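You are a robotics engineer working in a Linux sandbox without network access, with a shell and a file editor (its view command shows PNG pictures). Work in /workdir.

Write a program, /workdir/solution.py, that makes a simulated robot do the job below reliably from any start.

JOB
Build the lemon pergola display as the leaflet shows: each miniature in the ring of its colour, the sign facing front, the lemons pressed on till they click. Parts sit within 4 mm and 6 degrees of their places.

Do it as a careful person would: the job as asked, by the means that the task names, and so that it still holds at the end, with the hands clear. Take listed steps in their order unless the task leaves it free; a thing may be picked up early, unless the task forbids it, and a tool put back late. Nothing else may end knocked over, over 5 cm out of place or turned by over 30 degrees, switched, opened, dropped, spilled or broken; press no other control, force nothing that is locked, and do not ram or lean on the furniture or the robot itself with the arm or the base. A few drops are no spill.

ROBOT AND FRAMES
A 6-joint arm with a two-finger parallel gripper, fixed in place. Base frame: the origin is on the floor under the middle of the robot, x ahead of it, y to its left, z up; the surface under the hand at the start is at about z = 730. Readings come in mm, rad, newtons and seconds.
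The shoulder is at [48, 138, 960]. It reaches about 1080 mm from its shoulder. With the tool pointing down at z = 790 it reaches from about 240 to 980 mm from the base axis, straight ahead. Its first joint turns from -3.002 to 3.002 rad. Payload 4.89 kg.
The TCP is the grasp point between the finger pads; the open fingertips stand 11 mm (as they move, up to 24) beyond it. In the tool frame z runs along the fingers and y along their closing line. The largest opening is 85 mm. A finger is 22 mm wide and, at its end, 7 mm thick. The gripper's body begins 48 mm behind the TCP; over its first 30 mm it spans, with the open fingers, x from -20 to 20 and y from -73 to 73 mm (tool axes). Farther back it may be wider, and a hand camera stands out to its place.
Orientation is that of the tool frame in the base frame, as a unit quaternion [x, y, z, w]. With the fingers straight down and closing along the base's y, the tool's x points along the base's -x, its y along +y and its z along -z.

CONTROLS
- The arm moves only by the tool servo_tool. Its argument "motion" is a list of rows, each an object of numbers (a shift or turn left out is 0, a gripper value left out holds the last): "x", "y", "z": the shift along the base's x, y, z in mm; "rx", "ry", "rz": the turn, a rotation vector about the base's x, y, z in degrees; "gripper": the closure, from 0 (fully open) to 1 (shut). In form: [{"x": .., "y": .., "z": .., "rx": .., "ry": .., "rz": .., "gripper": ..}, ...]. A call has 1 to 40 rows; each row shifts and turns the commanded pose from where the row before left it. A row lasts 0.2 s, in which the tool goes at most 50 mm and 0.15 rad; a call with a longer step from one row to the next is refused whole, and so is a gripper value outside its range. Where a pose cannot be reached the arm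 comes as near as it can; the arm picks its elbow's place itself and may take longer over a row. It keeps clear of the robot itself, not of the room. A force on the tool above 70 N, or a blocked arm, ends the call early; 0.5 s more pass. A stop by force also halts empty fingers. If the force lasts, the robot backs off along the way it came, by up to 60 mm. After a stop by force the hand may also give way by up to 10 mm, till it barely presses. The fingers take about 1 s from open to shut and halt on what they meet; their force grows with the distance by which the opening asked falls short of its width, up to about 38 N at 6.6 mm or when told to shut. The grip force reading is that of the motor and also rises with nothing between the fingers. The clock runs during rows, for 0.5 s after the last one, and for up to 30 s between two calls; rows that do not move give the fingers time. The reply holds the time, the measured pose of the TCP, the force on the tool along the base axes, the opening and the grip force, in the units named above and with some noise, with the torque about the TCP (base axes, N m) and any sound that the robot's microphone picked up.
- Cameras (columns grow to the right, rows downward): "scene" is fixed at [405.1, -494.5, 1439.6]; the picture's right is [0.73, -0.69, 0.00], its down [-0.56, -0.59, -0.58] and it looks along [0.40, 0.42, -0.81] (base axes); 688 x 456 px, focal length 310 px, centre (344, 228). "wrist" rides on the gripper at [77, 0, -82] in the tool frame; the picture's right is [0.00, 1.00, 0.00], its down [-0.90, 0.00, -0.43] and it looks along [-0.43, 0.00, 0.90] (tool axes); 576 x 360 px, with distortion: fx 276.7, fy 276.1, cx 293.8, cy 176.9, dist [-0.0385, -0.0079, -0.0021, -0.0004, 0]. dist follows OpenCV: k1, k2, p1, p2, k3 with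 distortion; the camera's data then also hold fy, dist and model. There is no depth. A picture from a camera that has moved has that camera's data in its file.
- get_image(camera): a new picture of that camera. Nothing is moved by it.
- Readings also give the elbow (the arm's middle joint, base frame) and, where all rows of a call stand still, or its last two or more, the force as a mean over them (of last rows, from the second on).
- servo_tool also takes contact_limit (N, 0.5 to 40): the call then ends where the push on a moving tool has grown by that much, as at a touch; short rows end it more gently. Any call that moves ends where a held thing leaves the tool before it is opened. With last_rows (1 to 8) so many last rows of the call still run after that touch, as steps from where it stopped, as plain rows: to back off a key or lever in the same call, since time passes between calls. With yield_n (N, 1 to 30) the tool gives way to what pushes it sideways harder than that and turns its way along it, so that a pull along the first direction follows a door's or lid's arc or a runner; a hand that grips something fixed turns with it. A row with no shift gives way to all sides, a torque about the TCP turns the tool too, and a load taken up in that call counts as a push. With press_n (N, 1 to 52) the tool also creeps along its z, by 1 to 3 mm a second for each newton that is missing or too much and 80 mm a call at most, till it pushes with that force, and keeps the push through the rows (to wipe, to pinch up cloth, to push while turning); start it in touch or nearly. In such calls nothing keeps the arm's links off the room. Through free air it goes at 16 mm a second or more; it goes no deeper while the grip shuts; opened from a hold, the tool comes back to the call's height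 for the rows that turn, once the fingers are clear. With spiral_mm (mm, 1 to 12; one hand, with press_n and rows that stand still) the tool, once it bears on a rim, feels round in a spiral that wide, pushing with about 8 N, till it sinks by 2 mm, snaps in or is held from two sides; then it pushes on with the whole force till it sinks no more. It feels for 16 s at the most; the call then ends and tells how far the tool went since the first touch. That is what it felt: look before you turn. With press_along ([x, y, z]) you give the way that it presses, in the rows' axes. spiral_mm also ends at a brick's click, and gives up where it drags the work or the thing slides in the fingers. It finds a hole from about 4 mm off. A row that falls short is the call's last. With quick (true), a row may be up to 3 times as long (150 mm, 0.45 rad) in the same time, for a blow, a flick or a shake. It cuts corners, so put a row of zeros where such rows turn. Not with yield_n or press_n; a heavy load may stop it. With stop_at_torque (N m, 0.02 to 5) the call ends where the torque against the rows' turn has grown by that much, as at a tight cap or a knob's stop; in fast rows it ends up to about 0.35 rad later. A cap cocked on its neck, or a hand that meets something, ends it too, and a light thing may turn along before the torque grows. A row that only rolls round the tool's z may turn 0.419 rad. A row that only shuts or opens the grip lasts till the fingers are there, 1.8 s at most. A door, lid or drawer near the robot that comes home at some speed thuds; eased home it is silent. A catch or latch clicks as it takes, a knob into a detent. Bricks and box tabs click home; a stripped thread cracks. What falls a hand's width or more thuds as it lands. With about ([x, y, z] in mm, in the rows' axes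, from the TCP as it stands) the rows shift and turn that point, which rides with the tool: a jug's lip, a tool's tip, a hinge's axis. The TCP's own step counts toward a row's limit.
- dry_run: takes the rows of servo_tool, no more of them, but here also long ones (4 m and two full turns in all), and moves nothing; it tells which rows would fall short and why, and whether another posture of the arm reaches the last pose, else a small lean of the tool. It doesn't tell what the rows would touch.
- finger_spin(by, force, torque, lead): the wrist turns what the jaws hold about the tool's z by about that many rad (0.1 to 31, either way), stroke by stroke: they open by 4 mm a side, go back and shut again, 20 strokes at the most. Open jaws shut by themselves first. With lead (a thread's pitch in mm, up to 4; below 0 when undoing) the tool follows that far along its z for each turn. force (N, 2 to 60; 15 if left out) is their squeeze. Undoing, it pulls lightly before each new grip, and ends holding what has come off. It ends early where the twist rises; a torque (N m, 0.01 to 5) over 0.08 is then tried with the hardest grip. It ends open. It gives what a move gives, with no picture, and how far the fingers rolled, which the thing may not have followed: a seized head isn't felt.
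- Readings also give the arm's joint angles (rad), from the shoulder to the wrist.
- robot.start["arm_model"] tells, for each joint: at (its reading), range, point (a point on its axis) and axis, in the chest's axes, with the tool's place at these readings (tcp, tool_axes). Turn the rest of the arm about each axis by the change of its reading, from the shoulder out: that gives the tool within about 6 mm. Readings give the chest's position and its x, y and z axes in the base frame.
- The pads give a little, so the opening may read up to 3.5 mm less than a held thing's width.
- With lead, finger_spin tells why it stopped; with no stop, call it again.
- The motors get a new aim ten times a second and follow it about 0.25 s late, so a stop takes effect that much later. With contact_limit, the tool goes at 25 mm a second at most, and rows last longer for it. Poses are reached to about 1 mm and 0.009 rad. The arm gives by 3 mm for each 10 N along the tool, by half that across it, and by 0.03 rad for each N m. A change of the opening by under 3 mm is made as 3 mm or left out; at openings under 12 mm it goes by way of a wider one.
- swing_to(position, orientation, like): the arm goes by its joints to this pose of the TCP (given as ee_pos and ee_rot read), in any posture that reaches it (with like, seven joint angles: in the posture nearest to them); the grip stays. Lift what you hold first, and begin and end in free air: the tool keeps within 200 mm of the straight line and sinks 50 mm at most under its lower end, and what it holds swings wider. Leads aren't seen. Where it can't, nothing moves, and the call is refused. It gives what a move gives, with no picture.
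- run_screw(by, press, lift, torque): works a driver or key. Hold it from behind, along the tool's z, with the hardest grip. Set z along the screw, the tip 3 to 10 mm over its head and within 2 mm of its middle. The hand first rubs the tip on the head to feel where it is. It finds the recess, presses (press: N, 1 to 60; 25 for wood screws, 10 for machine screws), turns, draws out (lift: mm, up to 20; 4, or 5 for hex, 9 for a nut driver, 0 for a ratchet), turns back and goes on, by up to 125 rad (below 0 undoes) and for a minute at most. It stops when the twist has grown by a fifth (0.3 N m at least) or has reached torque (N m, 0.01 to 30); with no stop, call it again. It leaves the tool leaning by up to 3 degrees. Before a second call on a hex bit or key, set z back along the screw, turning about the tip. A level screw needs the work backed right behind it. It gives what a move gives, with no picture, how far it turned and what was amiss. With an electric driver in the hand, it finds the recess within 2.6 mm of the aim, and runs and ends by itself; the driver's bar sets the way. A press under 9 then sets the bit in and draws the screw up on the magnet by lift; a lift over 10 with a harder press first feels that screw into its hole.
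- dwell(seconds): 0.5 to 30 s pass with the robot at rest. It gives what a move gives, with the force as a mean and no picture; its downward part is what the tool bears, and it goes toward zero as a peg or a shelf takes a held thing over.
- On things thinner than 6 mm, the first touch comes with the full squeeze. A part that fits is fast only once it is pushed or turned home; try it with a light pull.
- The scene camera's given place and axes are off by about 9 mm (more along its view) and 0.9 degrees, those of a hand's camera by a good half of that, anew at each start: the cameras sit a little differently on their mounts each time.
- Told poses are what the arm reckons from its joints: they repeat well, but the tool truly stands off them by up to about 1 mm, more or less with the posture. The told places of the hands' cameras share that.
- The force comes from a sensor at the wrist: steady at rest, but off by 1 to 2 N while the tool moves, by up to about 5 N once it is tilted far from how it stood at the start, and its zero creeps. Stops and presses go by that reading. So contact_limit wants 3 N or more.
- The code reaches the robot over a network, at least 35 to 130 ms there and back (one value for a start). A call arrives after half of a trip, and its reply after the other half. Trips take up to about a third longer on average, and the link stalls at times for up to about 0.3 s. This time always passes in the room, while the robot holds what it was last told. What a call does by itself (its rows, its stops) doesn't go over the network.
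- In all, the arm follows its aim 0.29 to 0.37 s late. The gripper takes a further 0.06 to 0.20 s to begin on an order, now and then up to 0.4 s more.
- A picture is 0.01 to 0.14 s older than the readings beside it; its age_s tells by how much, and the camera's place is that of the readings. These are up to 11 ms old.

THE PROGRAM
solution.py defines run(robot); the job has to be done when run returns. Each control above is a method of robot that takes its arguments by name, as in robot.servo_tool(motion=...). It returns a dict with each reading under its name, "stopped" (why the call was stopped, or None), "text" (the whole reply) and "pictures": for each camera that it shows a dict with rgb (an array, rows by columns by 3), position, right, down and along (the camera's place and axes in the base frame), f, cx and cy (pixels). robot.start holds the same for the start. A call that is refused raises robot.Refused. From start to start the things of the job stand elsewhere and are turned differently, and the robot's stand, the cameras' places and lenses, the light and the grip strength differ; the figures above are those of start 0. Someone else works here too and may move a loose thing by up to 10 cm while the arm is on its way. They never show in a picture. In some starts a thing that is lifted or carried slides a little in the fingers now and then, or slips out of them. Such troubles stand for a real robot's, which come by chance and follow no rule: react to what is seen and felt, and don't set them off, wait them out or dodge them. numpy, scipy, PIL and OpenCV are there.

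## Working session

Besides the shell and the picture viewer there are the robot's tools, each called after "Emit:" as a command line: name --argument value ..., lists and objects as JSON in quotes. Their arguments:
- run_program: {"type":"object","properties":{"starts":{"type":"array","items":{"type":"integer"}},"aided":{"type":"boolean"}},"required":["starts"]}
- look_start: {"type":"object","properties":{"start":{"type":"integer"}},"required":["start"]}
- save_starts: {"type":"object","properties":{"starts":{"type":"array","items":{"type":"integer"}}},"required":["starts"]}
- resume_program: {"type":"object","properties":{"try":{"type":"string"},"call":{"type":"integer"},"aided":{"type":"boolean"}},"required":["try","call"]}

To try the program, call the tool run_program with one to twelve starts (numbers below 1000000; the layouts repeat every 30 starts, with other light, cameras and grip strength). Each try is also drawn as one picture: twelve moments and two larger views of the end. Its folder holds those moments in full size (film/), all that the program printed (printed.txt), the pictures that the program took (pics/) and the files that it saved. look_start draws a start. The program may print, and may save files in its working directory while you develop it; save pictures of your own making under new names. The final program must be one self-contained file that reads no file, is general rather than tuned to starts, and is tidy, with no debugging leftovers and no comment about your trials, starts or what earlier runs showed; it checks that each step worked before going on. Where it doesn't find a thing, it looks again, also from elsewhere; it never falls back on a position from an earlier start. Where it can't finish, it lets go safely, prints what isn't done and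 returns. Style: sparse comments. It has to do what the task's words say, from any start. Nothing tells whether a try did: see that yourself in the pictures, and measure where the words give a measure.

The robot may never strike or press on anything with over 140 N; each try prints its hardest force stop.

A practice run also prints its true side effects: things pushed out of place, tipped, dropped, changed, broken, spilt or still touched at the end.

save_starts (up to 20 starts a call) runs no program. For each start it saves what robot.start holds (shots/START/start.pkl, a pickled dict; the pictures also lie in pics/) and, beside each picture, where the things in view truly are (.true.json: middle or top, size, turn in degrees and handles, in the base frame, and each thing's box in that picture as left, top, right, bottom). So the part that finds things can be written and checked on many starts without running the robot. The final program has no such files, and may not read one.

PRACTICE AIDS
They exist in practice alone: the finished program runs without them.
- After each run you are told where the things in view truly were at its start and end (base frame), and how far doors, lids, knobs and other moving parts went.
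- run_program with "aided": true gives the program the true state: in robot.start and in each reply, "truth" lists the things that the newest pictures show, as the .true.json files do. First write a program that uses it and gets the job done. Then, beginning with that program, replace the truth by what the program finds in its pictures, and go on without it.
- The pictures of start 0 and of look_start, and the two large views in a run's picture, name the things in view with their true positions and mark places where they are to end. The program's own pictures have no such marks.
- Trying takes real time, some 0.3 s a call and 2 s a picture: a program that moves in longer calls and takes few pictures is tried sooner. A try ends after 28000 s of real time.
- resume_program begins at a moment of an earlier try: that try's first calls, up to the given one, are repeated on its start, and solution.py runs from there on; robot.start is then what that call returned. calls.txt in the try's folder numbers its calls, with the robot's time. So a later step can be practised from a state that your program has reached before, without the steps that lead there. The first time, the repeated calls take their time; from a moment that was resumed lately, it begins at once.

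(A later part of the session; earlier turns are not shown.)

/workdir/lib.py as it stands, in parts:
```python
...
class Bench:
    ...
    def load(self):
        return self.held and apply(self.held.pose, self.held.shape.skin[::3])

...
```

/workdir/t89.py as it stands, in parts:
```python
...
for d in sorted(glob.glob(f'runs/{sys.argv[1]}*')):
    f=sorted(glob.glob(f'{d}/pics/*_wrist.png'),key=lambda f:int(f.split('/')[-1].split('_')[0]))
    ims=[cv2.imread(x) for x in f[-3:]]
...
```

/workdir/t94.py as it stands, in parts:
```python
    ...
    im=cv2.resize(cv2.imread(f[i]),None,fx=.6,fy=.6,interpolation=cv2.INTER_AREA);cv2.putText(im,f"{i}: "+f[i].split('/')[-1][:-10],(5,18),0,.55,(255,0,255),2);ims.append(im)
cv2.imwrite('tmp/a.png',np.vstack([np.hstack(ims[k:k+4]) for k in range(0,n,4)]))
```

```bash
cd /workdir && cat dev.py; cat src/c_view.py
```

```text
import glob,pickle,json,time
from tools import montage,load
LIB=''.join(open(f).read() for f in sorted(glob.glob('/workdir/src/[a-y]_*.py')))
open('/workdir/lib.py','w').write(LIB)
from lib import *
np.set_printoptions(suppress=True,precision=2,linewidth=200)
def oldviews(run,mount):
    out=[]
    for s in pickle.load(open(f'/workdir/runs/{run}/shots.pkl','rb')):
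        if 'wrist' not in s['pictures']: continue
        r=s['state'];T=placed(twist(np.r_[0,0,0,Rotation.from_quat(r['ee_rot']).as_rotvec()]),r['ee_pos'])
        out.append(View(s['pictures']['wrist'],T,r['gripper_width'],mount,220.))
    return out
def draw(view,items=(),k=2,mask=False,blockers=(),gamma=1):
    im=cv2.resize((255*(view.rgb/255.)**gamma).astype(np.uint8),None,fx=k,fy=k,interpolation=cv2.INTER_CUBIC)
    if mask:
        m=cv2.resize(view.free,None,fx=k,fy=k)>.5
        im[m!=ndimage.binary_erosion(m,border_value=1)]=(255,0,255)
    cols=[(0,255,0),(255,0,255),(0,255,255),(255,0,0),(0,0,255),(255,255,0)]
    for i,(sh,T) in enumerate(items):
        P,_=outline_in(view,sh,T,blockers)
        for u in view.project(apply(T,P)): cv2.circle(im,tuple(int(round(c*16)) for c in (u+.5)*k-.5),12 if k<3 else 18,cols[i%6],-1,cv2.LINE_AA,4)
    return im
def crop(view,items,pt,size=100,k=4,**kw):
    im=draw(view,items,k,**kw);u=((view.project(np.array(pt,float))+.5)*k).astype(int);s=size*k//2
    im=np.pad(im,((s+400,s+400),(s+400,s+400),(0,0)));u=np.clip(u,-400,[576*k+400,360*k+400])+400
    return im[u[1]:u[1]+2*s,u[0]:u[0]+2*s]
def survey(s,run='006'):
    S=pickle.load(open(f'/workdir/runs/{run}_start{s}/shots.pkl','rb'))
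    M,P=pickle.load(open(f'/workdir/runs/{run}_start{s}/cal.pkl','rb'))
    vs=oldviews(f'{run}_start{s}',M)
    w=np.median(sample(vs[1].rgb,vs[1].project(apply(P,np.array([[[x,y,0] for x in range(-80,81,10) for y in (-35,45,60)]]))))[0],0)
    for v in vs: v.adjust(M,w)
    truth={}
    for x in S:
        for t in x.get('truth',[]): truth[(t['name'],tuple(t['centre']))]=t
    return vs,P,list(truth.values())
def rect(v,T,w,h,res,step=10,gamma=.8):
    x,y=np.meshgrid(np.arange(-w,w,res),np.arange(h,-h,-res))
    im=sample(v.rgb,v.project(apply(T,np.stack([x,y,0*x],-1))),cv2.INTER_CUBIC);im=(255*(im/255.)**gamma).astype(np.uint8);o=im.copy()
    for x in np.arange(-(w//step)*step,w,step): cv2.line(o,(int(round((x+w)/res)),0),(int(round((x+w)/res)),im.shape[0]),(255,0,255) if x%(5*step)==0 else (0,255,255),1)
    for y in np.arange(-(h//step)*step,h,step): cv2.line(o,(0,int(round((h-y)/res))),(im.shape[1],int(round((h-y)/res))),(255,0,255) if y%(5*step)==0 else (0,255,255),1)
    return cv2.addWeighted(im,.7,o,.3,0)
SH={s.name:s for s in (PLINTH,BEAM,RAFTER,SIGN,BOTTLE,POST,LEMON,TABLE,LEAFLET,RACK_TRAY,RAIL_TRAY,DISPLAY)}
def things(s): return [Thing(SH[n],T,c) for n,T,c in pickle.load(open(f'/workdir/tmp/F{s}.pkl','rb'))]
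import lib as _lib
def _note(*a,**k): pass
_lib.note=_note
class Run:
    def __init__(s,name):
        s.dir=(glob.glob(f'/workdir/runs/{name}*')or[name])[0];s.d=pickle.load(open(s.dir+'/dump.pkl','rb'));s.log=s.d['log'];s.cache={}
    def view(s,c):
        if c not in s.cache:
            p,T,w=s.d['shots'][c];f=sorted(glob.glob(f'{s.dir}/pics/*_wrist.png'),key=lambda f:int(f.split('/')[-1].split('_')[0]))
            ks=sorted(s.d['shots']);im=cv2.imread(f[len(f)-len(ks)+ks.index(c)]) if f else np.full((360,576,3),128,np.uint8)
            s.cache[c]=View(dict(p,rgb=np.ascontiguousarray(im[...,::-1])),T,w,s.d['mount'],s.d['white']);s.cache[c].call=c
        return s.cache[c]
    def entries(s,key,name=None,lo=0,hi=1e9):
        for text,ths,calls in s.log:
            if key in text and lo<=int(text.split()[0])<=hi and (name is None or ths[0][0]==name): yield text,[Thing(SH[n],T,c) for n,T,c in ths],[s.view(c) for c in calls]
    def builder(s,call):
        c=s.d['ck'][call];b=Builder.__new__(Builder);b.arm=Arm.__new__(Arm);b.arm.kin=Kinematics.__new__(Kinematics);b.arm.kin.__dict__.update(c['model'])
        u=lambda t:t and Thing(SH[t[0]],t[1],t[2])
        b.fixtures=tuple(map(u,c['fixtures']));b.loose=list(map(u,c['loose']));b.plinth=u(c['plinth']);b.sites=sites_in_order(c['colours'])
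        for x,p in zip(b.sites,c['parts']): x.part=u(p)
        b.arm.aim=b.arm.pose=c['aim'];b.arm.opening=85;b.held=None;b.failed=Counter();b.misses=[];b.snags=[];b.view=s.view(max(k for k in s.d['shots'] if k<=call+1));return b

def replay(name):
    """settle_in on the pictures of a run without a dump; gives the builder and the views of the search."""
    f=sorted(glob.glob(f'/workdir/runs/{name}/pics/*_wrist.png'),key=lambda f:int(f.split('/')[-1].split('_')[0]))
    f=[x for x in f if int(x.split('/')[-1].split('_')[0])>0];it=iter(f)
    r=Run('068_start86');b=r.builder(min(r.d['ck']));v=b.view;cam=inv(v.tool)@v.told
    b.fixtures,b.loose=(),[];b.arm.mount,b.arm.white=np.eye(4),220.;b.fly=lambda T:None;got=[]
    def look():
        x=next(it);p=json.load(open(x[:-3]+'json'));p['rgb']=np.ascontiguousarray(cv2.imread(x)[...,::-1])
        told=View(p,np.eye(4),85,np.eye(4),None).told
        return View(p,told@inv(cam),85,b.arm.mount,b.arm.white)
    b.look=look;b.search=got.extend;b.settle_in();return b,got
# ---------------------------------------------------------------- pictures

# hue, its spread, range of saturation, range of brightness (the plinth's top is 1)
TINTS = {"yellow": (54, 13, (0.42, 9), (0.3, 9)), "orange": (23, 10, (0.54, 9), (0.55, 9)),
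         "green": (115, 40, (0.3, 9), (0.1, 9)), "blue": (220, 25, (0.38, 9), (0.3, 9)),
         "red": (354, 13, (0.4, 9), (0.35, 9)), "dark": (20, 18, (0.3, 9), (0.02, 0.45)),
         "brown": (19, 13, (0.3, 9), (0.02, 0.83)), "oak": (28, 11, (0.36, 9), (0.1, 1.1)),
         "pine": (33, 8, (0.24, 0.58), (0.35, 9)), "clay": (14, 12, (0.28, 9), (0.2, 9)),
         "pale": (0, 999, (-1, 0.24), (0.3, 9)), "white": (0, 999, (-1, 0.2), (0.78, 9))}
COLOURS = ("yellow", "orange", "green", "blue", "red")


class View:
    """A picture of the hand camera, with the tool's pose and the opening when it was taken."""

    def __init__(self, picture, tool, opening, mount, white):
        self.rgb = picture["rgb"]
        axes = np.array([picture["right"], picture["down"], picture["along"]]).T
        self.told = placed(twist(np.r_[0, 0, 0, Rotation.from_matrix(axes).as_rotvec()]), picture["position"])
        self.tool, self.opening = tool, opening
        self.focal = np.array([picture["f"], picture.get("fy", picture["f"])])
        self.centre = np.array([picture["cx"], picture["cy"]]) - 0.5
        self.dist = np.array(picture.get("dist", np.zeros(5)), float)
        self.size = np.array(self.rgb.shape[1::-1])
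        self.fingers = moved(tool, hand_boxes(round(opening))[:12])
        self.smooth = cv2.GaussianBlur(self.rgb.astype(np.float32), (0, 0), 0.7)
        self.smooth *= 128 / max(np.median(self.smooth), 40)
        self.twin = None
        self.adjust(mount, white)

    def adjust(self, mount, white=None):
        if white is not None:
            balanced = cv2.GaussianBlur((self.rgb / white).astype(np.float32), (0, 0), 0.7)
            self.hsv, self.log, self.tints = cv2.cvtColor(balanced, cv2.COLOR_RGB2HSV), np.log(balanced + 0.04), {}
            self.chroma = balanced @ np.float32([[-325, -160], [600, 160], [-275, 0]])
        self.pose = self.told @ mount
        self.eye = self.pose[:3, 3]

    def moved_to(self, tool):
        """The same camera at another pose of the tool, to tell what it would see."""
        other = copy.copy(self)
        other.pose = tool @ inv(self.tool) @ self.pose
        other.eye, other.fingers = other.pose[:3, 3], moved(tool, hand_boxes(85)[:12])
        return other

    def project(self, points):
        c = (points - self.eye) @ self.pose[:3, :3]
        depth = np.maximum(c[..., 2], 1.0)
        x, y = c[..., 0] / depth, c[..., 1] / depth
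        r = np.minimum(x * x + y * y, 2.5)
        k1, k2, p1, p2, k3 = self.dist
        gain = 1 + r * (k1 + r * (k2 + r * k3))
        bent = np.stack([x * gain + 2 * p1 * x * y + p2 * (r + 2 * x * x),
                         y * gain + 2 * p2 * x * y + p1 * (r + 2 * y * y)], -1)
        return bent * self.focal + self.centre

    def inside(self, pixels, margin=4):
        return ((pixels > margin) & (pixels < self.size - 1 - margin)).all(-1)

    def sees(self, points, blockers=()):
        return self.inside(self.project(points)) & ~hidden(self.fingers + list(blockers), points, self.eye, 1.0)

    @cached_property
    def free(self):
        """1 where the picture shows the room, 0 where it shows the fingers."""
        mask = np.ones(self.size[::-1], np.float32)
        for finger in self.fingers:
            corners = np.clip(self.project(skin([(finger[0], finger[1] + 1)], 999)), -2000, 2000)
            cv2.fillConvexPoly(mask, cv2.convexHull(corners.astype(np.int32)), 0)
        return cv2.erode(mask, np.ones((5, 5)), borderValue=0)

    def tint(self, name):
        """How well each pixel matches a named colour, from 0 to 255."""
        if name not in self.tints:
            hue, spread, saturation, value = TINTS[name]
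            h, s, v = np.moveaxis(self.hsv, 2, 0)
            margins = [(spread - np.abs((h - hue + 180) % 360 - 180)) / 5, (s - saturation[0]) / 0.1,
                       (saturation[1] - s) / 0.1, (v - value[0]) / 0.06, (value[1] - v) / 0.1]
            self.tints[name] = np.uint8(255 * np.clip(np.min(margins, 0) + 0.5, 0, 1))
        return self.tints[name]

    def normals(self, points, tangents):
        pixels = self.project(points)
        along = unit(self.project(points + 0.2 * tangents) - pixels)
        return pixels, np.stack([-along[..., 1], along[..., 0]], -1)

    def contrast(self, shape, pixels, normals, reach):
        """The colour gradient across the outline, in steps of half a pixel along the normals.

        With a twin picture, only edges count that both show at the same pixels.
        """
        steps = np.arange(-reach - 1, reach + 1.1, 0.5)
        across = pixels[:, None] + steps[:, None] * normals[:, None]
        along = normals[:, None, ::-1] * [1, -1]
        image = self.chroma if shape is LEMON else self.smooth
        colours = sum(sample(image, across + s * along, cv2.INTER_CUBIC) for s in (-1, 0, 1)) / 3
        gradient = norm(colours[:, 2:] - colours[:, :-2], axis=2)
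        if self.twin:
            gradient = np.minimum(gradient, self.twin.contrast(shape, pixels, normals, reach)[1])
        return steps[1:-1], gradient

    def edges(self, shape, points, tangents, reach):
        """The picture's edge next to each outline point: pixel, normal and weight."""
        pixels, normals = self.normals(points, tangents)
        steps, g = self.contrast(shape, pixels, normals, reach)
        peaks = (g[:, 1:-1] >= g[:, :-2]) & (g[:, 1:-1] > g[:, 2:])
        merit = peaks * np.sqrt(g[:, 1:-1]) * np.exp(-0.7 * (steps[1:-1] / reach) ** 2)
        rows, best = np.arange(len(points)), merit.argmax(1) + 1
        a, b, c = g[rows, best - 1], g[rows, best], g[rows, best + 1]
        offset = steps[best] + np.clip(0.25 * (a - c) / np.minimum(a - 2 * b + c, -1e-6), -0.5, 0.5)
        return pixels + offset[:, None] * normals, normals, peaks.any(1) * b ** 2 / (b ** 2 + 100)


def sample(image, pixels, how=cv2.INTER_LINEAR):
    pixels = np.clip(pixels, -9, 9999).astype(np.float32)
    return cv2.remap(image, pixels[..., 0], pixels[..., 1], how)


def outline_in(view, shape, T, blockers=()):
    """The outline points of a shape at T that the view shows, in the shape's frame."""
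    points, tangents = shape.outline(apply(inv(T), view.eye))
    if not len(points):
        return points, tangents
    ray = unit(apply(inv(T), view.eye) - points)
    seen = view.sees(apply(T, points), blockers) & (np.abs((ray * tangents).sum(1)) < 0.97)
    return points[seen], tangents[seen]


def calibrate(views, T, mount):
    """The camera's true seat on its mount and the plinth's pose, from views of the plinth."""
    x = np.r_[mount[:3, 3], rotvec(mount), T[:3, 3], np.radians(heading(T[:, 0]))]

    def unpack(x):
        for view in views:
            view.adjust(twist(x[:6]))
        return twist(np.r_[x[6:9], 0, 0, x[9]])

    def misfit(x):
        T = unpack(x)
        errors = [((view.project(apply(T, points)) - pixels) * normals).sum(1) * weights
                  for view, points, pixels, normals, weights in matches]
        return np.concatenate(errors + [x[:3] / 8, x[3:6] / 0.015])

    unpack(x)
    own = [fit(PLINTH, T, [view], (8, 8, 8, 0.02, 0.02, 0.05), scan=12)[0] for view in views]
    for reach in (2, 1.5, 1.5):
        matches = []
        for view, S in zip(views, own):
            points, tangents = outline_in(view, PLINTH, S)
            matches.append((view, points, *view.edges(PLINTH, apply(S, points), tangents @ S[:3, :3].T, reach)))
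        if reach == 2:
            x = least_squares(misfit, x, loss="soft_l1", x_scale="jac").x
        x = least_squares(misfit, x, loss="cauchy", f_scale=0.3, x_scale="jac").x
        own = [unpack(x)] * len(views)
    return twist(x[:6]), own[0]


def support(shape, T, views, blockers=()):
    """The share of the visible outline that lies on an edge of the pictures, and its number of points."""
    hits = []
    for view in views:
        points, tangents = outline_in(view, shape, T, blockers)
        if len(points):
            found, _, weights = view.edges(shape, apply(T, points), tangents @ T[:3, :3].T, 2)
            hits.append(weights * np.exp(-((found - view.project(apply(T, points))) ** 2).sum(1) / 1.5))
    hits = np.concatenate(hits + [np.zeros(0)])
    return hits.sum() / (len(hits) + 3), len(hits)


def tinted(views, T, blockers, name, points, outward=None):
    """The share of a thing's points that show a colour, of those that face the cameras."""
    points, values = apply(T, points), [np.zeros(0)]
    for view in views:
        seen = view.sees(points, blockers)
        if outward is not None:
            seen &= (unit(view.eye - points) @ T[:3, :3] * outward).sum(1) > 0.1
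        values.append(sample(view.tint(name), view.project(points)[None])[0][seen])
    values = np.concatenate(values)
    return values.mean() / 255 if len(values) else 0.0


def motion_of(view, points, centre, normals):
    """How far each point's picture moves along its normal for a small shift and turn about the centre."""
    pixels = view.project(points)
    by_shift = np.stack([((view.project(points + 0.1 * e) - pixels) * normals).sum(1) for e in (X, Y, Z)], 1) / 0.1
    return np.c_[by_shift, np.cross(points - centre, by_shift)]


def fit(shape, T, views, slack, scan=0.0, blockers=(), frame=None):
    """Moves a shape from T onto the pictures' edges; gives the pose and its support.

    slack is the doubt in T as three shifts and three turns (rad) in the given frame, by default
    the base's axes at the shape's origin. With scan, so many mm around T are searched first.
    """
    F = shift(*T[:3, 3]) if frame is None else frame
    axes, slack = F[:3, :3], np.maximum(slack, 1e-5)
    to_base = np.kron(np.eye(2), axes)
    state = np.zeros(6)

    def pose():
        return F @ twist(state) @ inv(F) @ T

    def outlines():
        S = pose()
        for view in views:
            points, tangents = outline_in(view, shape, S, blockers)
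            if len(points):
                yield view, apply(S, points), tangents @ S[:3, :3].T

    if scan:
        steps, tables = [], []
        for view, points, tangents in outlines():
            pixels, normals = view.normals(points, tangents)
            steps.append(motion_of(view, points, F[:3, 3], normals) @ to_base)
            g = view.contrast(shape, pixels, normals, 40)[1]
            g = ndimage.maximum_filter1d(g / (g + 15), 3, axis=1)
            tables.append(g - ndimage.uniform_filter1d(g, 21, axis=1))
        if steps:
            steps, tables = np.vstack(steps), np.vstack(tables)
            rows, rng = np.arange(len(steps)), np.random.default_rng(0)
            spread = slack * scan / slack[:3].max()
            pool = np.zeros((1, 6))
            for width, count in ((1, 4000), (0.3, 1500), (0.1, 800)):
                trials = pool[rng.integers(len(pool), size=count)] + rng.uniform(-1, 1, (count, 6)) * spread * width
                pool = np.vstack([pool, trials])
                cells = np.clip(np.rint(2 * pool @ steps.T + 81), 0, tables.shape[1] - 1).astype(int)
                merit = tables[rows, cells].mean(1) - 0.002 * ((pool / spread) ** 2).sum(1)
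                pool = pool[np.argsort(-merit)[:12]]
            state = pool[0]
    for reach in (3, 2.5, 2, 1.5, 1.5):
        rows, errors, weights = [], [], []
        for view, points, tangents in outlines():
            found, normals, weight = view.edges(shape, points, tangents, reach)
            rows.append(motion_of(view, points, apply(F, state[:3]), normals) @ to_base)
            errors.append(((found - view.project(points)) * normals).sum(1))
            weights.append(weight)
        if not rows:
            return T, 0.0
        J, errors, weights = np.vstack(rows), np.concatenate(errors), np.concatenate(weights)
        step = np.zeros(6)
        for _ in range(4):
            w = weights / (1 + ((errors - J @ step) / (reach / 3)) ** 2)
            step = np.linalg.solve(J.T @ (w[:, None] * J) + np.diag(slack ** -2.0),
                                   J.T @ (w * errors) - state / slack ** 2)
        state = state + step
    return pose(), support(shape, pose(), views, blockers)[0]
```

```bash
cd /workdir && cat > t96.py <<'E'
import glob,json,cv2,numpy as np
d='runs/073_start115'
f=sorted(glob.glob(f'{d}/pics/*_wrist.png'),key=lambda f:int(f.split('/')[-1].split('_')[0]))
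ims=[]
for i in range(0,60):
    j=json.load(open(f[i][:-3]+'json'));P=np.array(j['position']);R=np.array([j['right'],j['down'],j['along']])
    xs,ys=np.meshgrid(np.arange(360,540,.6),np.arange(60,260,.6),indexing='ij')
    W=np.dstack([xs,ys,0*xs+755]);c=(W-P)@R.T
    u=(c[...,0]/c[...,2]*j['f']+j['cx']).astype('f4');v=(c[...,1]/c[...,2]*j['f']+j['cy']).astype('f4')
    if 19<i<30: print(i,P.round())
    k=(150,140)
    if 0<u[k]<576 and 0<v[k]<360:
        im=cv2.remap(cv2.imread(f[i]),u,v,cv2.INTER_LINEAR);cv2.putText(im,str(i),(5,18),0,.6,(255,0,255),2);ims.append(im)
ims=ims[:12]
while len(ims)%4: ims.append(0*ims[0])
top=np.vstack([np.hstack(ims[k:k+4]) for k in range(0,len(ims),4)])
fl=[cv2.imread(x) for x in sorted(glob.glob(d+'/film/*'))[:3]]
print(fl[0].shape)
h,w=fl[0].shape[:2]
row=np.hstack([cv2.resize(x[int(.4*h):int(.9*h),int(.35*w):int(.72*w)],(top.shape[1]//3,400),interpolation=cv2.INTER_CUBIC) for x in fl])
cv2.imwrite('tmp/a.png',np.vstack([top[:,:row.shape[1]],row]))
E
python3 t96.py
```

```text
20 [501. 154. 948.]
21 [649. 182. 965.]
22 [512. 198. 990.]
23 [596. -70. 974.]
24 [606. -60. 966.]
25 [606. -60. 958.]
26 [605. -61. 998.]
27 [724.  27. 956.]
28 [572. 497. 947.]
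29 [456. 392. 931.]
(400, 640, 3)
```

View /workdir/tmp/a.png

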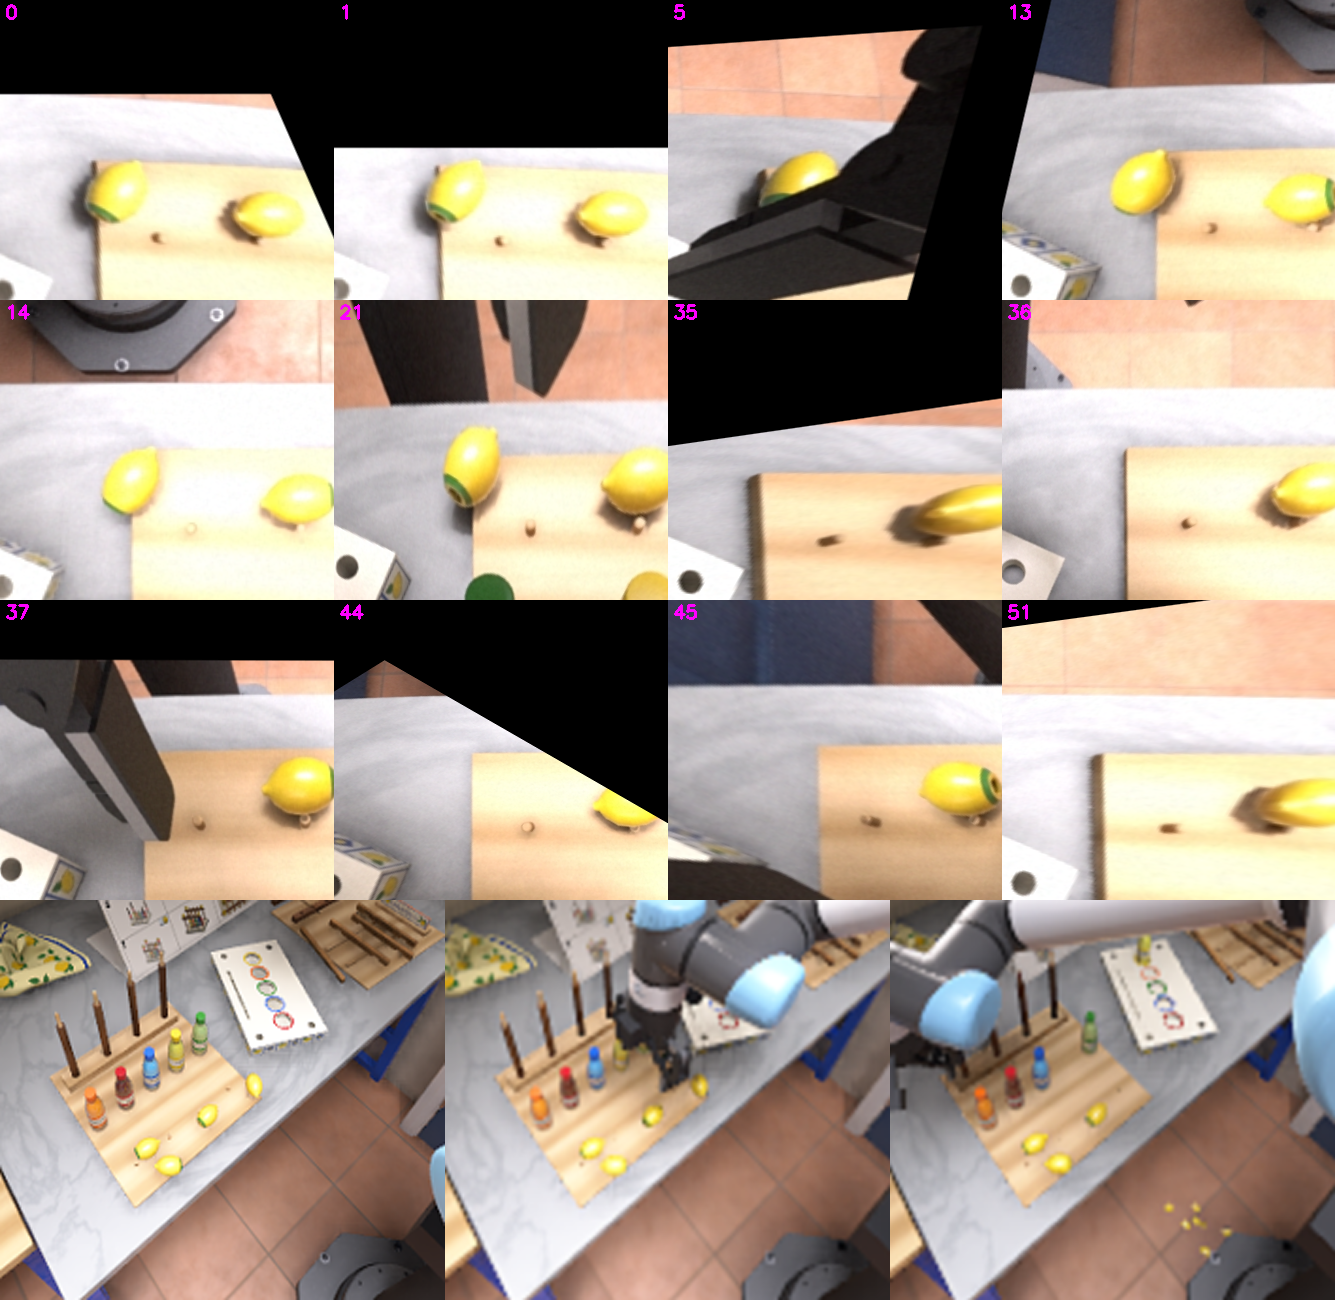

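```bash
cd /workdir && sed -n 1,400p src/h_build.py
```

```text
# ---------------------------------------------------------------- handling

BACK, LIFT = 65.0, 40.0
# Where to feel for a part's place, along the finger pads and across them.
JOGS = [(0, 0), (0, 0), (2.3, 0), (-2.3, 0), (0, 1.2), (0, -1.2), (4.6, 0), (-4.6, 0)]


def between_pads(shape, T):
    """A part's pose in the tool frame, once the closing pads have centred it and turned it flat against them."""
    if shape is LEMON:
        R = np.eye(4)
    elif isinstance(shape, Turned):
        R = swing(T[:3, 2], T[:3, 2] * [1, 0, 1])
    else:
        face = T[:3, 1 + np.abs(T[1, 1:3]).argmax()]
        R = swing(face, Y * np.sign(face[1]))
    T = shift(z=15) @ R @ shift(z=-15) @ T
    return shift(y=-apply(T, shape.middle)[1]) @ T


def starts_for(thing, askew):
    """The poses, with their costs, that a part may be taken for: closing fingers turn a bar that they meet askew."""
    if isinstance(thing.shape, Turned) or (thing.shape is SIGN and quarter_of(thing) % 2 == 0):
        return [(0, T) for T in variants(thing.shape, thing.pose)]
    if thing.shape is SIGN:
        return [(cost + abs(aside) + 2 * up, shift(z=up) @ T @ shift(z=aside))
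                for cost, T in ((0, thing.pose), (2, settled(thing).pose))
                for aside in (0, -2.5, 2.5) for up in (0, 1.5)]
    return [(abs(a) / 5, rolled(thing.shape, thing.pose, a)) for a in range(-askew, askew + 1, 7)]


class Handler(Bench):
    """Takes parts up and puts them down."""

    def inspect(self, thing):
        """Looks at a loose part from two sides and updates it and its neighbours; gives the views."""
        views = self.look_twice(thing)
        z, blockers = self.fixtures[0].pose[2, 3], self.standing(thing)
        place = shift(*thing.middle[:2], z) @ turn(Z, heading(thing.pose[:, 2 if thing.shape is LEMON else 0]))
        under = boxes_of([*self.fixtures[2:], self.plinth])
        rivals = [Thing(thing.shape, T) for T in ways_to_rest(thing.shape, place, under)]
        if thing.shape is SIGN:
            seat, poses = (self.plinth, ON_END) if on_end(thing) else (self.fixtures[3], IN_HOLDER)
            rivals += [refit(Thing(SIGN, seat.pose @ T), views, blockers, 3.0) for T in poses]
        seen, merit = identify([thing] + rivals, views, blockers, 7.0, True)
        note('inspect', thing, seen.middle, seen.middle - thing.middle, 'tilt', angle(seen.pose[:3, 2], Z), 'merit', merit, things=[seen], views=views)  # DEV
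        if merit < merit_needed(seen, self.fixtures):
            self.misses.append(copy.copy(thing))
            raise Trouble(f"the {thing} is not where it was")
        thing.pose = seen.pose
        for other in self.neighbours(thing, 50):
            blockers = self.standing(other)
            seen = refit(other, views, blockers, 3.0, 0.5)
            if merit_of(seen, views, blockers) > max(other.shape.likely, merit_of(other, views, blockers) + 0.05):
                other.pose = seen.pose
        return views

    def neighbours(self, thing, reach):
        gaps = [(gap(t.boxes, apply(thing.pose, thing.shape.skin), reach), t) for t in self.loose if t is not thing]
        return [t for room, t in sorted(gaps, key=lambda g: g[0]) if room < reach]

    def lying_on(self, thing):
        """The loose parts that a thing would take along when it is lifted."""
        above = np.vstack([apply(shift(z=z) @ thing.pose, thing.shape.skin) for z in (8, 16, 24)])
        return [t for t in self.neighbours(thing, 20) if gap(t.boxes, above) < -2 and t.middle[2] > thing.middle[2]]

    def best_pose(self, choices, opening, boxes, rise, bound):
        """Of choices (cost, tool pose), the cheapest at which the hand can come, grip and leave."""
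        options, now = [], self.arm.kin.solve(self.arm.aim)
        for cost, T in choices:
            cost += (angle(T[:3, 2], -Z) / 30) ** 2 + sum(max(0, 4 - norm(T[:3, 3] - p) / 15) for p in self.snags)
            q = self.arm.kin.solve(T) if cost < bound else None
            if q is not None:
                wrist = 0.1 * abs(q[5]) + (0 if now is None else 0.05 * abs(q[5] - now[5]))
                options.append((cost + wrist + 3 * (abs(q[5]) > 2.85 or q[4] < 0.4), T))
        best = (bound, None)
        for cost, T in sorted(options, key=lambda o: o[0]):
            if cost >= best[0]:
                break
            ways = (shift(z=rise) @ T, T @ shift(z=-BACK), shift(z=6) @ T, T @ shift(z=-25), shift(z=rise / 2) @ T)
            reached = all(self.arm.kin.solve(P) is not None for P in ways[:2])
            room = np.inf if reached and self.clearance(T, opening, boxes) > 0.7 else 0
            for P in ways:
                if room > 1:
                    room = min(room, self.clearance(P, opening, boxes))
            if room > 1 and cost + max(0, 16 / room - 2) < best[0]:
                best = cost + max(0, 16 / room - 2), T
        return best

    def effort(self, thing, boxes, bound=30.0, holds=None, askew=35):
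        """The cost of the easiest way to take a part from among the boxes."""
        starts = starts_for(thing, askew)
        for hold in holds_for(thing.shape, quarter_of(thing)) if holds is None else holds:
            if hold.cost < bound:
                tools = [(cost + hold.cost, T @ hold.tool) for cost, T in starts]
                bound = self.best_pose(tools, hold.opening, boxes, LIFT, bound)[0]
        return bound

    def plan(self, thing, goals, rise, askew=14, bound=30.0, later=()):
        """The best way to take a part to one of the goals: (cost, hold, pose to pick, pose to place), or None.

        The hand has to keep clear of the boxes in later, too, at the goal.
        """
        boxes, starts, best = self.obstacles(thing), starts_for(thing, askew), None
        for hold in holds_for(thing.shape, quarter_of(thing)):
            if hold.cost >= bound:
                break
            first, pick = self.best_pose([(cost + 1.5 * self.failed[hold], T @ hold.tool) for cost, T in starts],
                                         hold.opening, boxes, LIFT, bound - hold.cost)
            if pick is not None:
                second, place = self.best_pose([(0, T @ hold.tool) for T in goals], hold.opening, boxes + list(later),
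                                               rise, bound - hold.cost - first)
                if place is not None:
                    bound = hold.cost + first + second
                    best = bound, hold, pick, place
        return best

    def centred(self, thing, hold, T):
        """T, shifted along the closing line to where the fingers have most room beside a part."""
        def squeeze(P):
            pads = apply(shift(z=4) @ P, hand_skin(hold.opening)[0][0])
            room = np.minimum(distances(beside, pads), distances(thing.boxes, pads) + 1.5)
            return round(np.square(np.maximum(0, 4.5 - room)).sum())

        beside = boxes_near(self.standing(thing), T[:3, 3], 80)
        return min((T @ shift(y=y) for y in sorted(np.arange(-5, 5.1, 0.5), key=abs)), key=squeeze)

    def seize(self, thing, hold, T, views):
        """Grips a part with the tool at T."""
        arm, self.hold = self.arm, hold
        arm.grip(hold.opening)
        self.travel(T @ shift(z=-BACK))
        arm.resync()
        view, blockers = self.look(), self.standing(thing)
        seen = refit(thing, views + [view], blockers, doubt=0.3)
        merit = merit_of(seen, [view], blockers)
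        note('hover', seen.middle - thing.middle, 'merit', merit, things=[seen], views=[view])  # DEV
        if merit < 0.6 * thing.shape.likely and support(seen.shape, seen.pose, [view], blockers)[0] < 0.5:
            raise Trouble(f"the {thing} is not where it was")
        T, thing.pose = shift(*seen.middle - thing.middle) @ T, seen.pose
        if not np.allclose(T, self.centred(thing, hold, T)): note('centred', (inv(T) @ self.centred(thing, hold, T))[1, 3])  # DEV
        T = self.centred(thing, hold, T)
        near = T @ shift(z=8 - BACK)
        arm.send(arm.path(arm.aim, near, 8) + arm.path(near, T, 5), contact_limit=6)
        if apply(inv(T), arm.pose[:3, 3])[2] < -3.5:
            note('snag', apply(inv(T), arm.pose[:3, 3]), np.degrees(rotvec(inv(T) @ arm.pose)), arm.opening, T[:3, :3].T @ arm.reply["force"], 100 * T[:3, :3].T @ arm.reply["wrist_torque"], things=[thing], views=[self.look()])  # DEV
            self.snags.append(T[:3, 3])
            arm.go(T @ shift(z=-BACK), 10)
            raise Trouble(f"the fingers met something on their way to the {thing}")
        arm.grip(0)
        note('shut', arm.opening, arm.reply["force"], (arm.pose - T)[:3, 3])  # DEV
        if not min(hold.width, 30) - 3 < arm.opening < hold.width + 7.5:
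            arm.grip(max(hold.opening, arm.opening + 8))
            arm.go(T @ shift(z=-BACK), 10)
            raise Trouble(f"the fingers did not close on the {thing}")
        seat = between_pads(thing.shape, inv(arm.pose) @ thing.pose)
        self.held = Thing(thing.shape, nearest_variant(thing.shape, seat, inv(hold.tool)), thing.colour)

    def pick(self, thing, hold, T, views):
        """Grips a loose part with the tool at T and lifts it."""
        self.seize(thing, hold, T, views)
        self.loose.remove(thing)
        self.origin = self.in_hand().pose
        if not self.draw_out(LIFT):
            self.loose.append(self.release())
            raise Trouble(f"the {thing} did not come away")

    def draw_out(self, height):
        """Lifts the held part with a light pull, rocking it where it binds; tells whether it came free."""
        arm, start = self.arm, self.arm.aim
        for rock in (0, 0.7, 1.4, 2, 2):
            rises = np.arange(height, arm.aim[2, 3] - start[2, 3], -1 if rock else -5)[:0:-1]
            poses = [shift(z=z) @ start @ shift(y=rock * np.sin(z)) @ turn(Z, rock * np.sin(1.6 * z)) for z in rises]
            if arm.send(poses + [shift(z=height) @ start], contact_limit=8):
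                return True
            note('BINDS', self.held, rock, (arm.pose - start)[:3, 3], arm.reply["force"], arm.reply["stopped"])  # DEV
            if not self.holding():
                raise Trouble(f"the {self.held} has slipped out")
        return False

    def in_hand(self):
        """The held part, in the base frame."""
        return Thing(self.held.shape, self.arm.pose @ self.held.pose, self.held.colour)

    def holding(self):
        return self.held is not None and self.arm.opening > 0.55 * self.hold.width

    def fit_in_hand(self, view, level, down, swivel, start=np.eye(4)):
        """The held part's pose in a view and its support, if it may have slid and swivelled between the pads."""
        part, pads = self.in_hand(), self.arm.pose @ shift(z=15)
        pads = placed(swing(pads[:3, 2], np.cross(pads[:3, 1], np.cross(pads[:3, 1], Z))) @ pads, pads[:3, 3])
        return fit(part.shape, part.pose @ start, [view], (level, 0.25, down, 0.004, swivel, 0.004), 10 * (down > 1),
                   self.standing(), pads)

    def sight(self, T):
        """Finds how the part sits in the fingers, from pictures at T and beside it; gives the support for that."""
        boxes, views = self.obstacles(), []
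        asides = [shift(x, y, 8) @ T for x, y in product((-9, 9), repeat=2)]
        for pose in (max(asides, key=lambda P: self.clearance(P, self.arm.opening, boxes, self.load())), T):
            self.travel(pose)
            if not self.holding():
                raise Trouble(f"the {self.held} has slipped out")
            views.append(self.look())
        view = copy.copy(views[1])
        view.twin = views[0]
        # One picture tells little about depth, so it must speak clearly for a slide; a thin part shows too little.
        along = Z if isinstance(self.held.shape, Turned) else X
        fits, slides = [], [(0, 0, 0.15, 0.02, 0.001), (0.05, 0, 0.1, 3, 0.06), (0.17, 0, 3, 3, 0.06)]
        slides += [(0.3, slid, 3, 3, 0.06) for slid in (-45, -30, -15, 15, 30, 45) if self.held.shape is not LEMON]
        for doubt, slid, *slack in slides[:1] if self.hold.width < 6 else slides:
            T, merit = self.fit_in_hand(view, *slack, shift(*slid * along))
            fits.append((merit - doubt, merit, T))
            part, pads = self.in_hand(), self.arm.pose @ shift(z=15)  # DEV
            if doubt < 0.2 or merit - doubt >= max(f[0] for f in fits): note('in hand', doubt, (inv(pads) @ T @ inv(part.pose) @ pads)[:3, 3], np.degrees(rotvec(inv(pads) @ T @ inv(part.pose) @ pads)), 'merit', merit, things=[Thing(part.shape, T), part], views=views)  # DEV
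        self.held.pose = inv(self.arm.pose) @ max(fits, key=lambda f: f[0])[2]
        return max(f[1] for f in fits)

    def release(self):
        """Opens the fingers and draws them back; gives the part as it was let go."""
        self.arm.ease()
        part = self.in_hand()
        self.arm.grip(max(self.hold.opening, self.arm.opening + 7))
        self.held = None
        self.arm.go(self.arm.aim @ shift(z=-BACK), 10)
        return part

    def set_down(self, goal):
        """Puts the held part down at a pose, as a loose part."""
        self.sight(shift(z=LIFT) @ goal @ inv(self.held.pose))
        T = goal @ inv(self.held.pose)
        self.travel(shift(z=25) @ T)
        self.arm.creep(shift(z=25) @ T, self.held.pose[:3, 3])
        self.arm.push(4, 27.5)
        note('set down', self.arm.pose[2, 3] - T[2, 3])  # DEV
        feelers = np.vstack([self.load(), hand_skin(round(self.arm.opening))[0][0]])
        if apply(self.arm.pose, feelers)[:, 2].min() > apply(T, self.load())[:, 2].min() + 6:
            self.arm.go(shift(z=LIFT) @ T, 10)
            raise Trouble(f"the {self.held} met something on its way down")
        self.loose.append(settled(self.release()))

    def touch(self, thing, point):
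        """Sets the shut fingers on a point of a part, from above; tells whether there was room for that."""
        tools = [(0, shift(*point) @ downward(yaw, pitch) @ shift(z=-fingertip(0)))
                 for yaw in range(0, 360, 15) for pitch in (0, 10)]
        T = self.best_pose(tools, 0, self.obstacles(thing), 20, 30)[1]
        if T is None:
            return False
        self.travel(T @ shift(z=-BACK))
        self.arm.grip(0)
        self.arm.creep(shift(z=8) @ T, fingertip(0) * Z)
        self.arm.push(4, 30)
        return True

    def lift_off(self):
        self.arm.resync()
        self.arm.go(shift(z=BACK) @ self.arm.aim, 10)
        self.arm.resync()

    def slide(self, thing):
        """Slides a flat-faced part that the fingers can't get around to where they can."""
        def free(way):
            points = np.vstack([apply(shift(*t * way + 3 * Z) @ thing.pose, shape.skin) for t in (0.25, 0.5, 0.75, 1)])
            return gap(boxes, points) > 0 and (thing.middle + way)[0] > self.fixtures[0].pose[0, 3] + 45

        shape, boxes, best = thing.shape, self.obstacles(thing), (22, None)
        ways = [apply(turn(Z, heading(thing.pose[:, 0]) + a), d * X) for d in (25, 50) for a in range(0, 360, 45)]
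        for way in filter(free, ways):
            cost = self.effort(Thing(shape, shift(*way) @ thing.pose), boxes, best[0])
            if cost < best[0] - 1:
                best = cost, way
        top = thing.middle + Z * (shape.size / 2 / np.maximum(np.abs(thing.pose[2, :3]), 0.01)).min()
        note('slide', thing, *best)  # DEV
        if best[1] is None or not self.touch(thing, top):
            raise Trouble(f"the {thing} can't be taken")
        self.arm.go(shift(*best[1]) @ self.arm.aim, 4, press_n=5, press_along=[0, 0, -1])
        note('slid', self.arm.reply["force"], apply(self.arm.pose, fingertip(0) * Z) - top)  # DEV
        self.lift_off()
        thing.pose = shift(*best[1]) @ thing.pose

    def free_places(self, thing, R):
        """Poses with the turn R, at any heading, on bare stretches of the table and the trays; handiest first."""
        shape, places = thing.shape, []
        points = apply(R, skin([(np.eye(4), shape.size / 2)], 20))
        topples = isinstance(shape, Turned) or on_end(Thing(shape, R))
        for ground in (self.fixtures[0], *self.fixtures[2:]):
            B, half = ground.boxes[0]
            others = [b for b in self.obstacles(thing) if b[0][2, 3] + b[1][2] > B[2, 3] + half[2] + 2]
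            far = [min(half[0], 380 - half[0]), half[1]]
            edge = max(45, 0.6 * np.ptp(points[:, 2])) if topples and ground.shape is TABLE else 12
            for x, y, yaw in product(*[np.arange(-h, f, 35) for h, f in zip(half, far)], range(0, 180, 30)):
                T = shift(x, y, half[2] - points[:, 2].min()) @ turn(Z, yaw)
                flat = apply(T, points)[:, :2]
                reach = norm((B @ T)[:2, 3] - self.arm.kin.base[:2])
                if 420 < reach < 880 and (flat > edge - half[:2]).all() and (flat < np.subtract(far, edge)).all():
                    room = gap(others, apply(B @ T, points), 60)
                    if room > 12 and norm((B @ T)[:2, 3] - thing.middle[:2]) > 40:
                        apart = min(norm((B @ T - self.plinth.pose)[:2, 3]), 350)
                        inland = min((B @ T - self.fixtures[0].pose)[0, 3], 160) if topples else 0
                        places.append((abs(reach - 640) / 10 - room - apart / 5 - inland / 4, B @ T))
        return [T @ turn(Z, yaw) @ R @ shift(*-shape.middle)
                for _, T in sorted(places, key=lambda p: p[0]) for yaw in (0, 180)]


# ---------------------------------------------------------------- building

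class Builder(Handler):
    """Puts the parts in their places, in the order of the leaflet."""

    trouble = "a part would not stay in its place"

    def track(self, views):
        """Follows the plinth, and the parts on it, in views that show it."""
        blockers = self.standing(self.plinth) + (self.in_hand().boxes if self.held else [])
        T, merit = fit(PLINTH, self.plinth.pose, views, (3, 3, 1, 0, 0, 0.02), 5, blockers)
        count = support(PLINTH, T, views, blockers)[1]
        note('  track', (T - self.plinth.pose)[:3, 3], heading(T[:, 0]) - heading(self.plinth.pose[:, 0]), (merit, count), things=[Thing(PLINTH, T)], views=views)  # DEV
        if count > 60:
            if merit < 0.45:
                raise Trouble("the plinth is not where it was")
            self.shift_display(T)

    def target(self, site):
        """The tool pose that puts the held part in its place."""
        goal = nearest_variant(site.shape, site.pose(self.plinth.pose), self.in_hand().pose)
        return goal @ inv(self.held.pose)

    def level_sign(self, T):
        """Rests the sign on the plinth in front of its slot, which turns it straight in the fingers again."""
        arm, foot = self.arm, self.held.pose[:3, 3]
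        T = shift(*-9 * self.plinth.pose[:3, 1] + SIGN_SINK * Z) @ T
        arm.go(shift(z=16) @ T, 6)
        arm.push(12, 24)
        high = (apply(arm.pose, foot) - apply(T, foot))[2]
        note('levelled', high)  # DEV
        self.held.pose = inv(arm.pose) @ shift(z=-high) @ arm.pose @ self.held.pose
        arm.go(shift(z=22) @ arm.aim, 6)

    def lead_in(self, T):
        """Wiggles one corner of the sign into the slot and up to its end, so that the other corner clears the rim."""
        def tool(end, tilt, outward, aside, high):
            move = shift(end * (65 + outward), aside, high) @ turn(Y, end * tilt) @ shift(-65 * end)
            return T @ self.held.pose @ move @ inv(self.held.pose)

        arm, boxes, near = self.arm, self.obstacles(), np.copysign(1, self.hold.tool[0, 3])
        end = max((near, -near), key=lambda end: min(2, self.clearance(tool(end, 7, 0, 0, 5), arm.opening, boxes)))
        stops = [(7, -4, 0, 13), (7, -4, 0, 10), (7, -4, 1.1, 9), (7, -4, -1.1, 7.5), (7, -4, 1.1, 6), (7, -4, 0, 4.5),
                 (7, 1.4, 0, 4.5), (3.5, 1.7, 0, 4.5), (0, 1.7, 0, 5), (0, 0.5, 0, 3)]
        poses = [tool(end, *stop) for a, b in zip(stops, stops[1:]) for stop in np.linspace(a, b, 4)]
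        arm.go(shift(z=4) @ poses[0], 6)
        arm.creep(poses[0], apply(self.held.pose, (65 * end, 0, 0)))
        arm.send([arm.aim @ inv(poses[0]) @ pose for pose in poses], contact_limit=12)
        note('led in', end, arm.reply['stopped'], arm.reply['force'], arm.reply['wrist_torque'])  # DEV

    def stand_in_slot(self, goal):
        """Stands the sign on its end in the slot, feeling for that with one corner."""
        arm, corner = self.arm, self.plinth.pose @ shift(21, SLOT_Y, -SIGN_SINK)
        self.sight(shift(z=LIFT) @ goal @ inv(self.held.pose))
        T = goal @ inv(self.held.pose)
        tip = inv(T) @ corner
        cocked = corner @ turn(Y, 7) @ inv(tip)
        self.travel(shift(z=25) @ cocked)
        arm.creep(shift(z=SIGN_SINK + 4) @ cocked, tip[:3, 3])
        bias = arm.reply["force"][2]
        arm.push(4, SIGN_SINK + 4)
        note('slot touch', bias, (inv(corner) @ arm.pose @ tip)[:3, 3], arm.reply["force"])  # DEV
        if (arm.pose @ tip - corner)[2, 3] > 5:
            arm.send([arm.aim] * 5, press_n=max(3, 8 + bias), press_along=[0, 0, -1], spiral_mm=5)
            note('spiral', (inv(corner) @ arm.pose @ tip)[:3, 3], arm.reply["force"], [l for l in arm.reply['text'].split('\n') if len(l) > 60 and not l.startswith(('chest', 'joint', 'elbow'))])  # DEV
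        arm.resync()
        if (arm.pose @ tip - corner)[2, 3] > 5 and self.draw_out(LIFT):
            raise Trouble("the sign does not go in")
        arm.go(arm.aim @ inv(cocked) @ T, 1.5, contact_limit=10)
        note('upright', (inv(corner) @ arm.pose @ tip)[:3, 3], arm.reply["force"], arm.reply["stopped"])  # DEV
        self.loose.append(self.release())

    def thread(self):
        """Lowers a beam just over the tips of its pins; tells whether it took both, as else it swivels in the grip."""
        def seat(view):
            return inv(view.tool) @ self.fit_in_hand(view, 0.1, 3, 0.06)[0]

        before = seat(self.look())
        free = self.arm.push(5, 8)
        swivel = np.degrees(rotvec(seat(self.look()) @ inv(before))[1])
        note('threaded', free, swivel, self.arm.reply["force"], 10 * np.array(self.arm.reply["wrist_torque"]))  # DEV
        return free and abs(swivel) < 1.1

    def insert(self, site, attempt):
        """Lets the held part down into its place; tells whether it went in. Later attempts feel about for it."""
        arm, shape = self.arm, site.shape
        self.travel(shift(z=site.sink + 12) @ self.target(site))
        self.track([self.look()])
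        if shape is SIGN and attempt:
            self.level_sign(self.target(site))
        T, foot, clicks = self.target(site), self.held.pose[:3, 3].copy(), arm.clicks
        along = unit(np.cross(T[:3, 1], Z))
        T = shift(*JOGS[attempt] @ np.array([along, np.cross(Z, along)])) @ T
        if shape is SIGN:
            self.lead_in(T)
        else:
            arm.creep(shift(z=site.sink + 3) @ T, foot)
```

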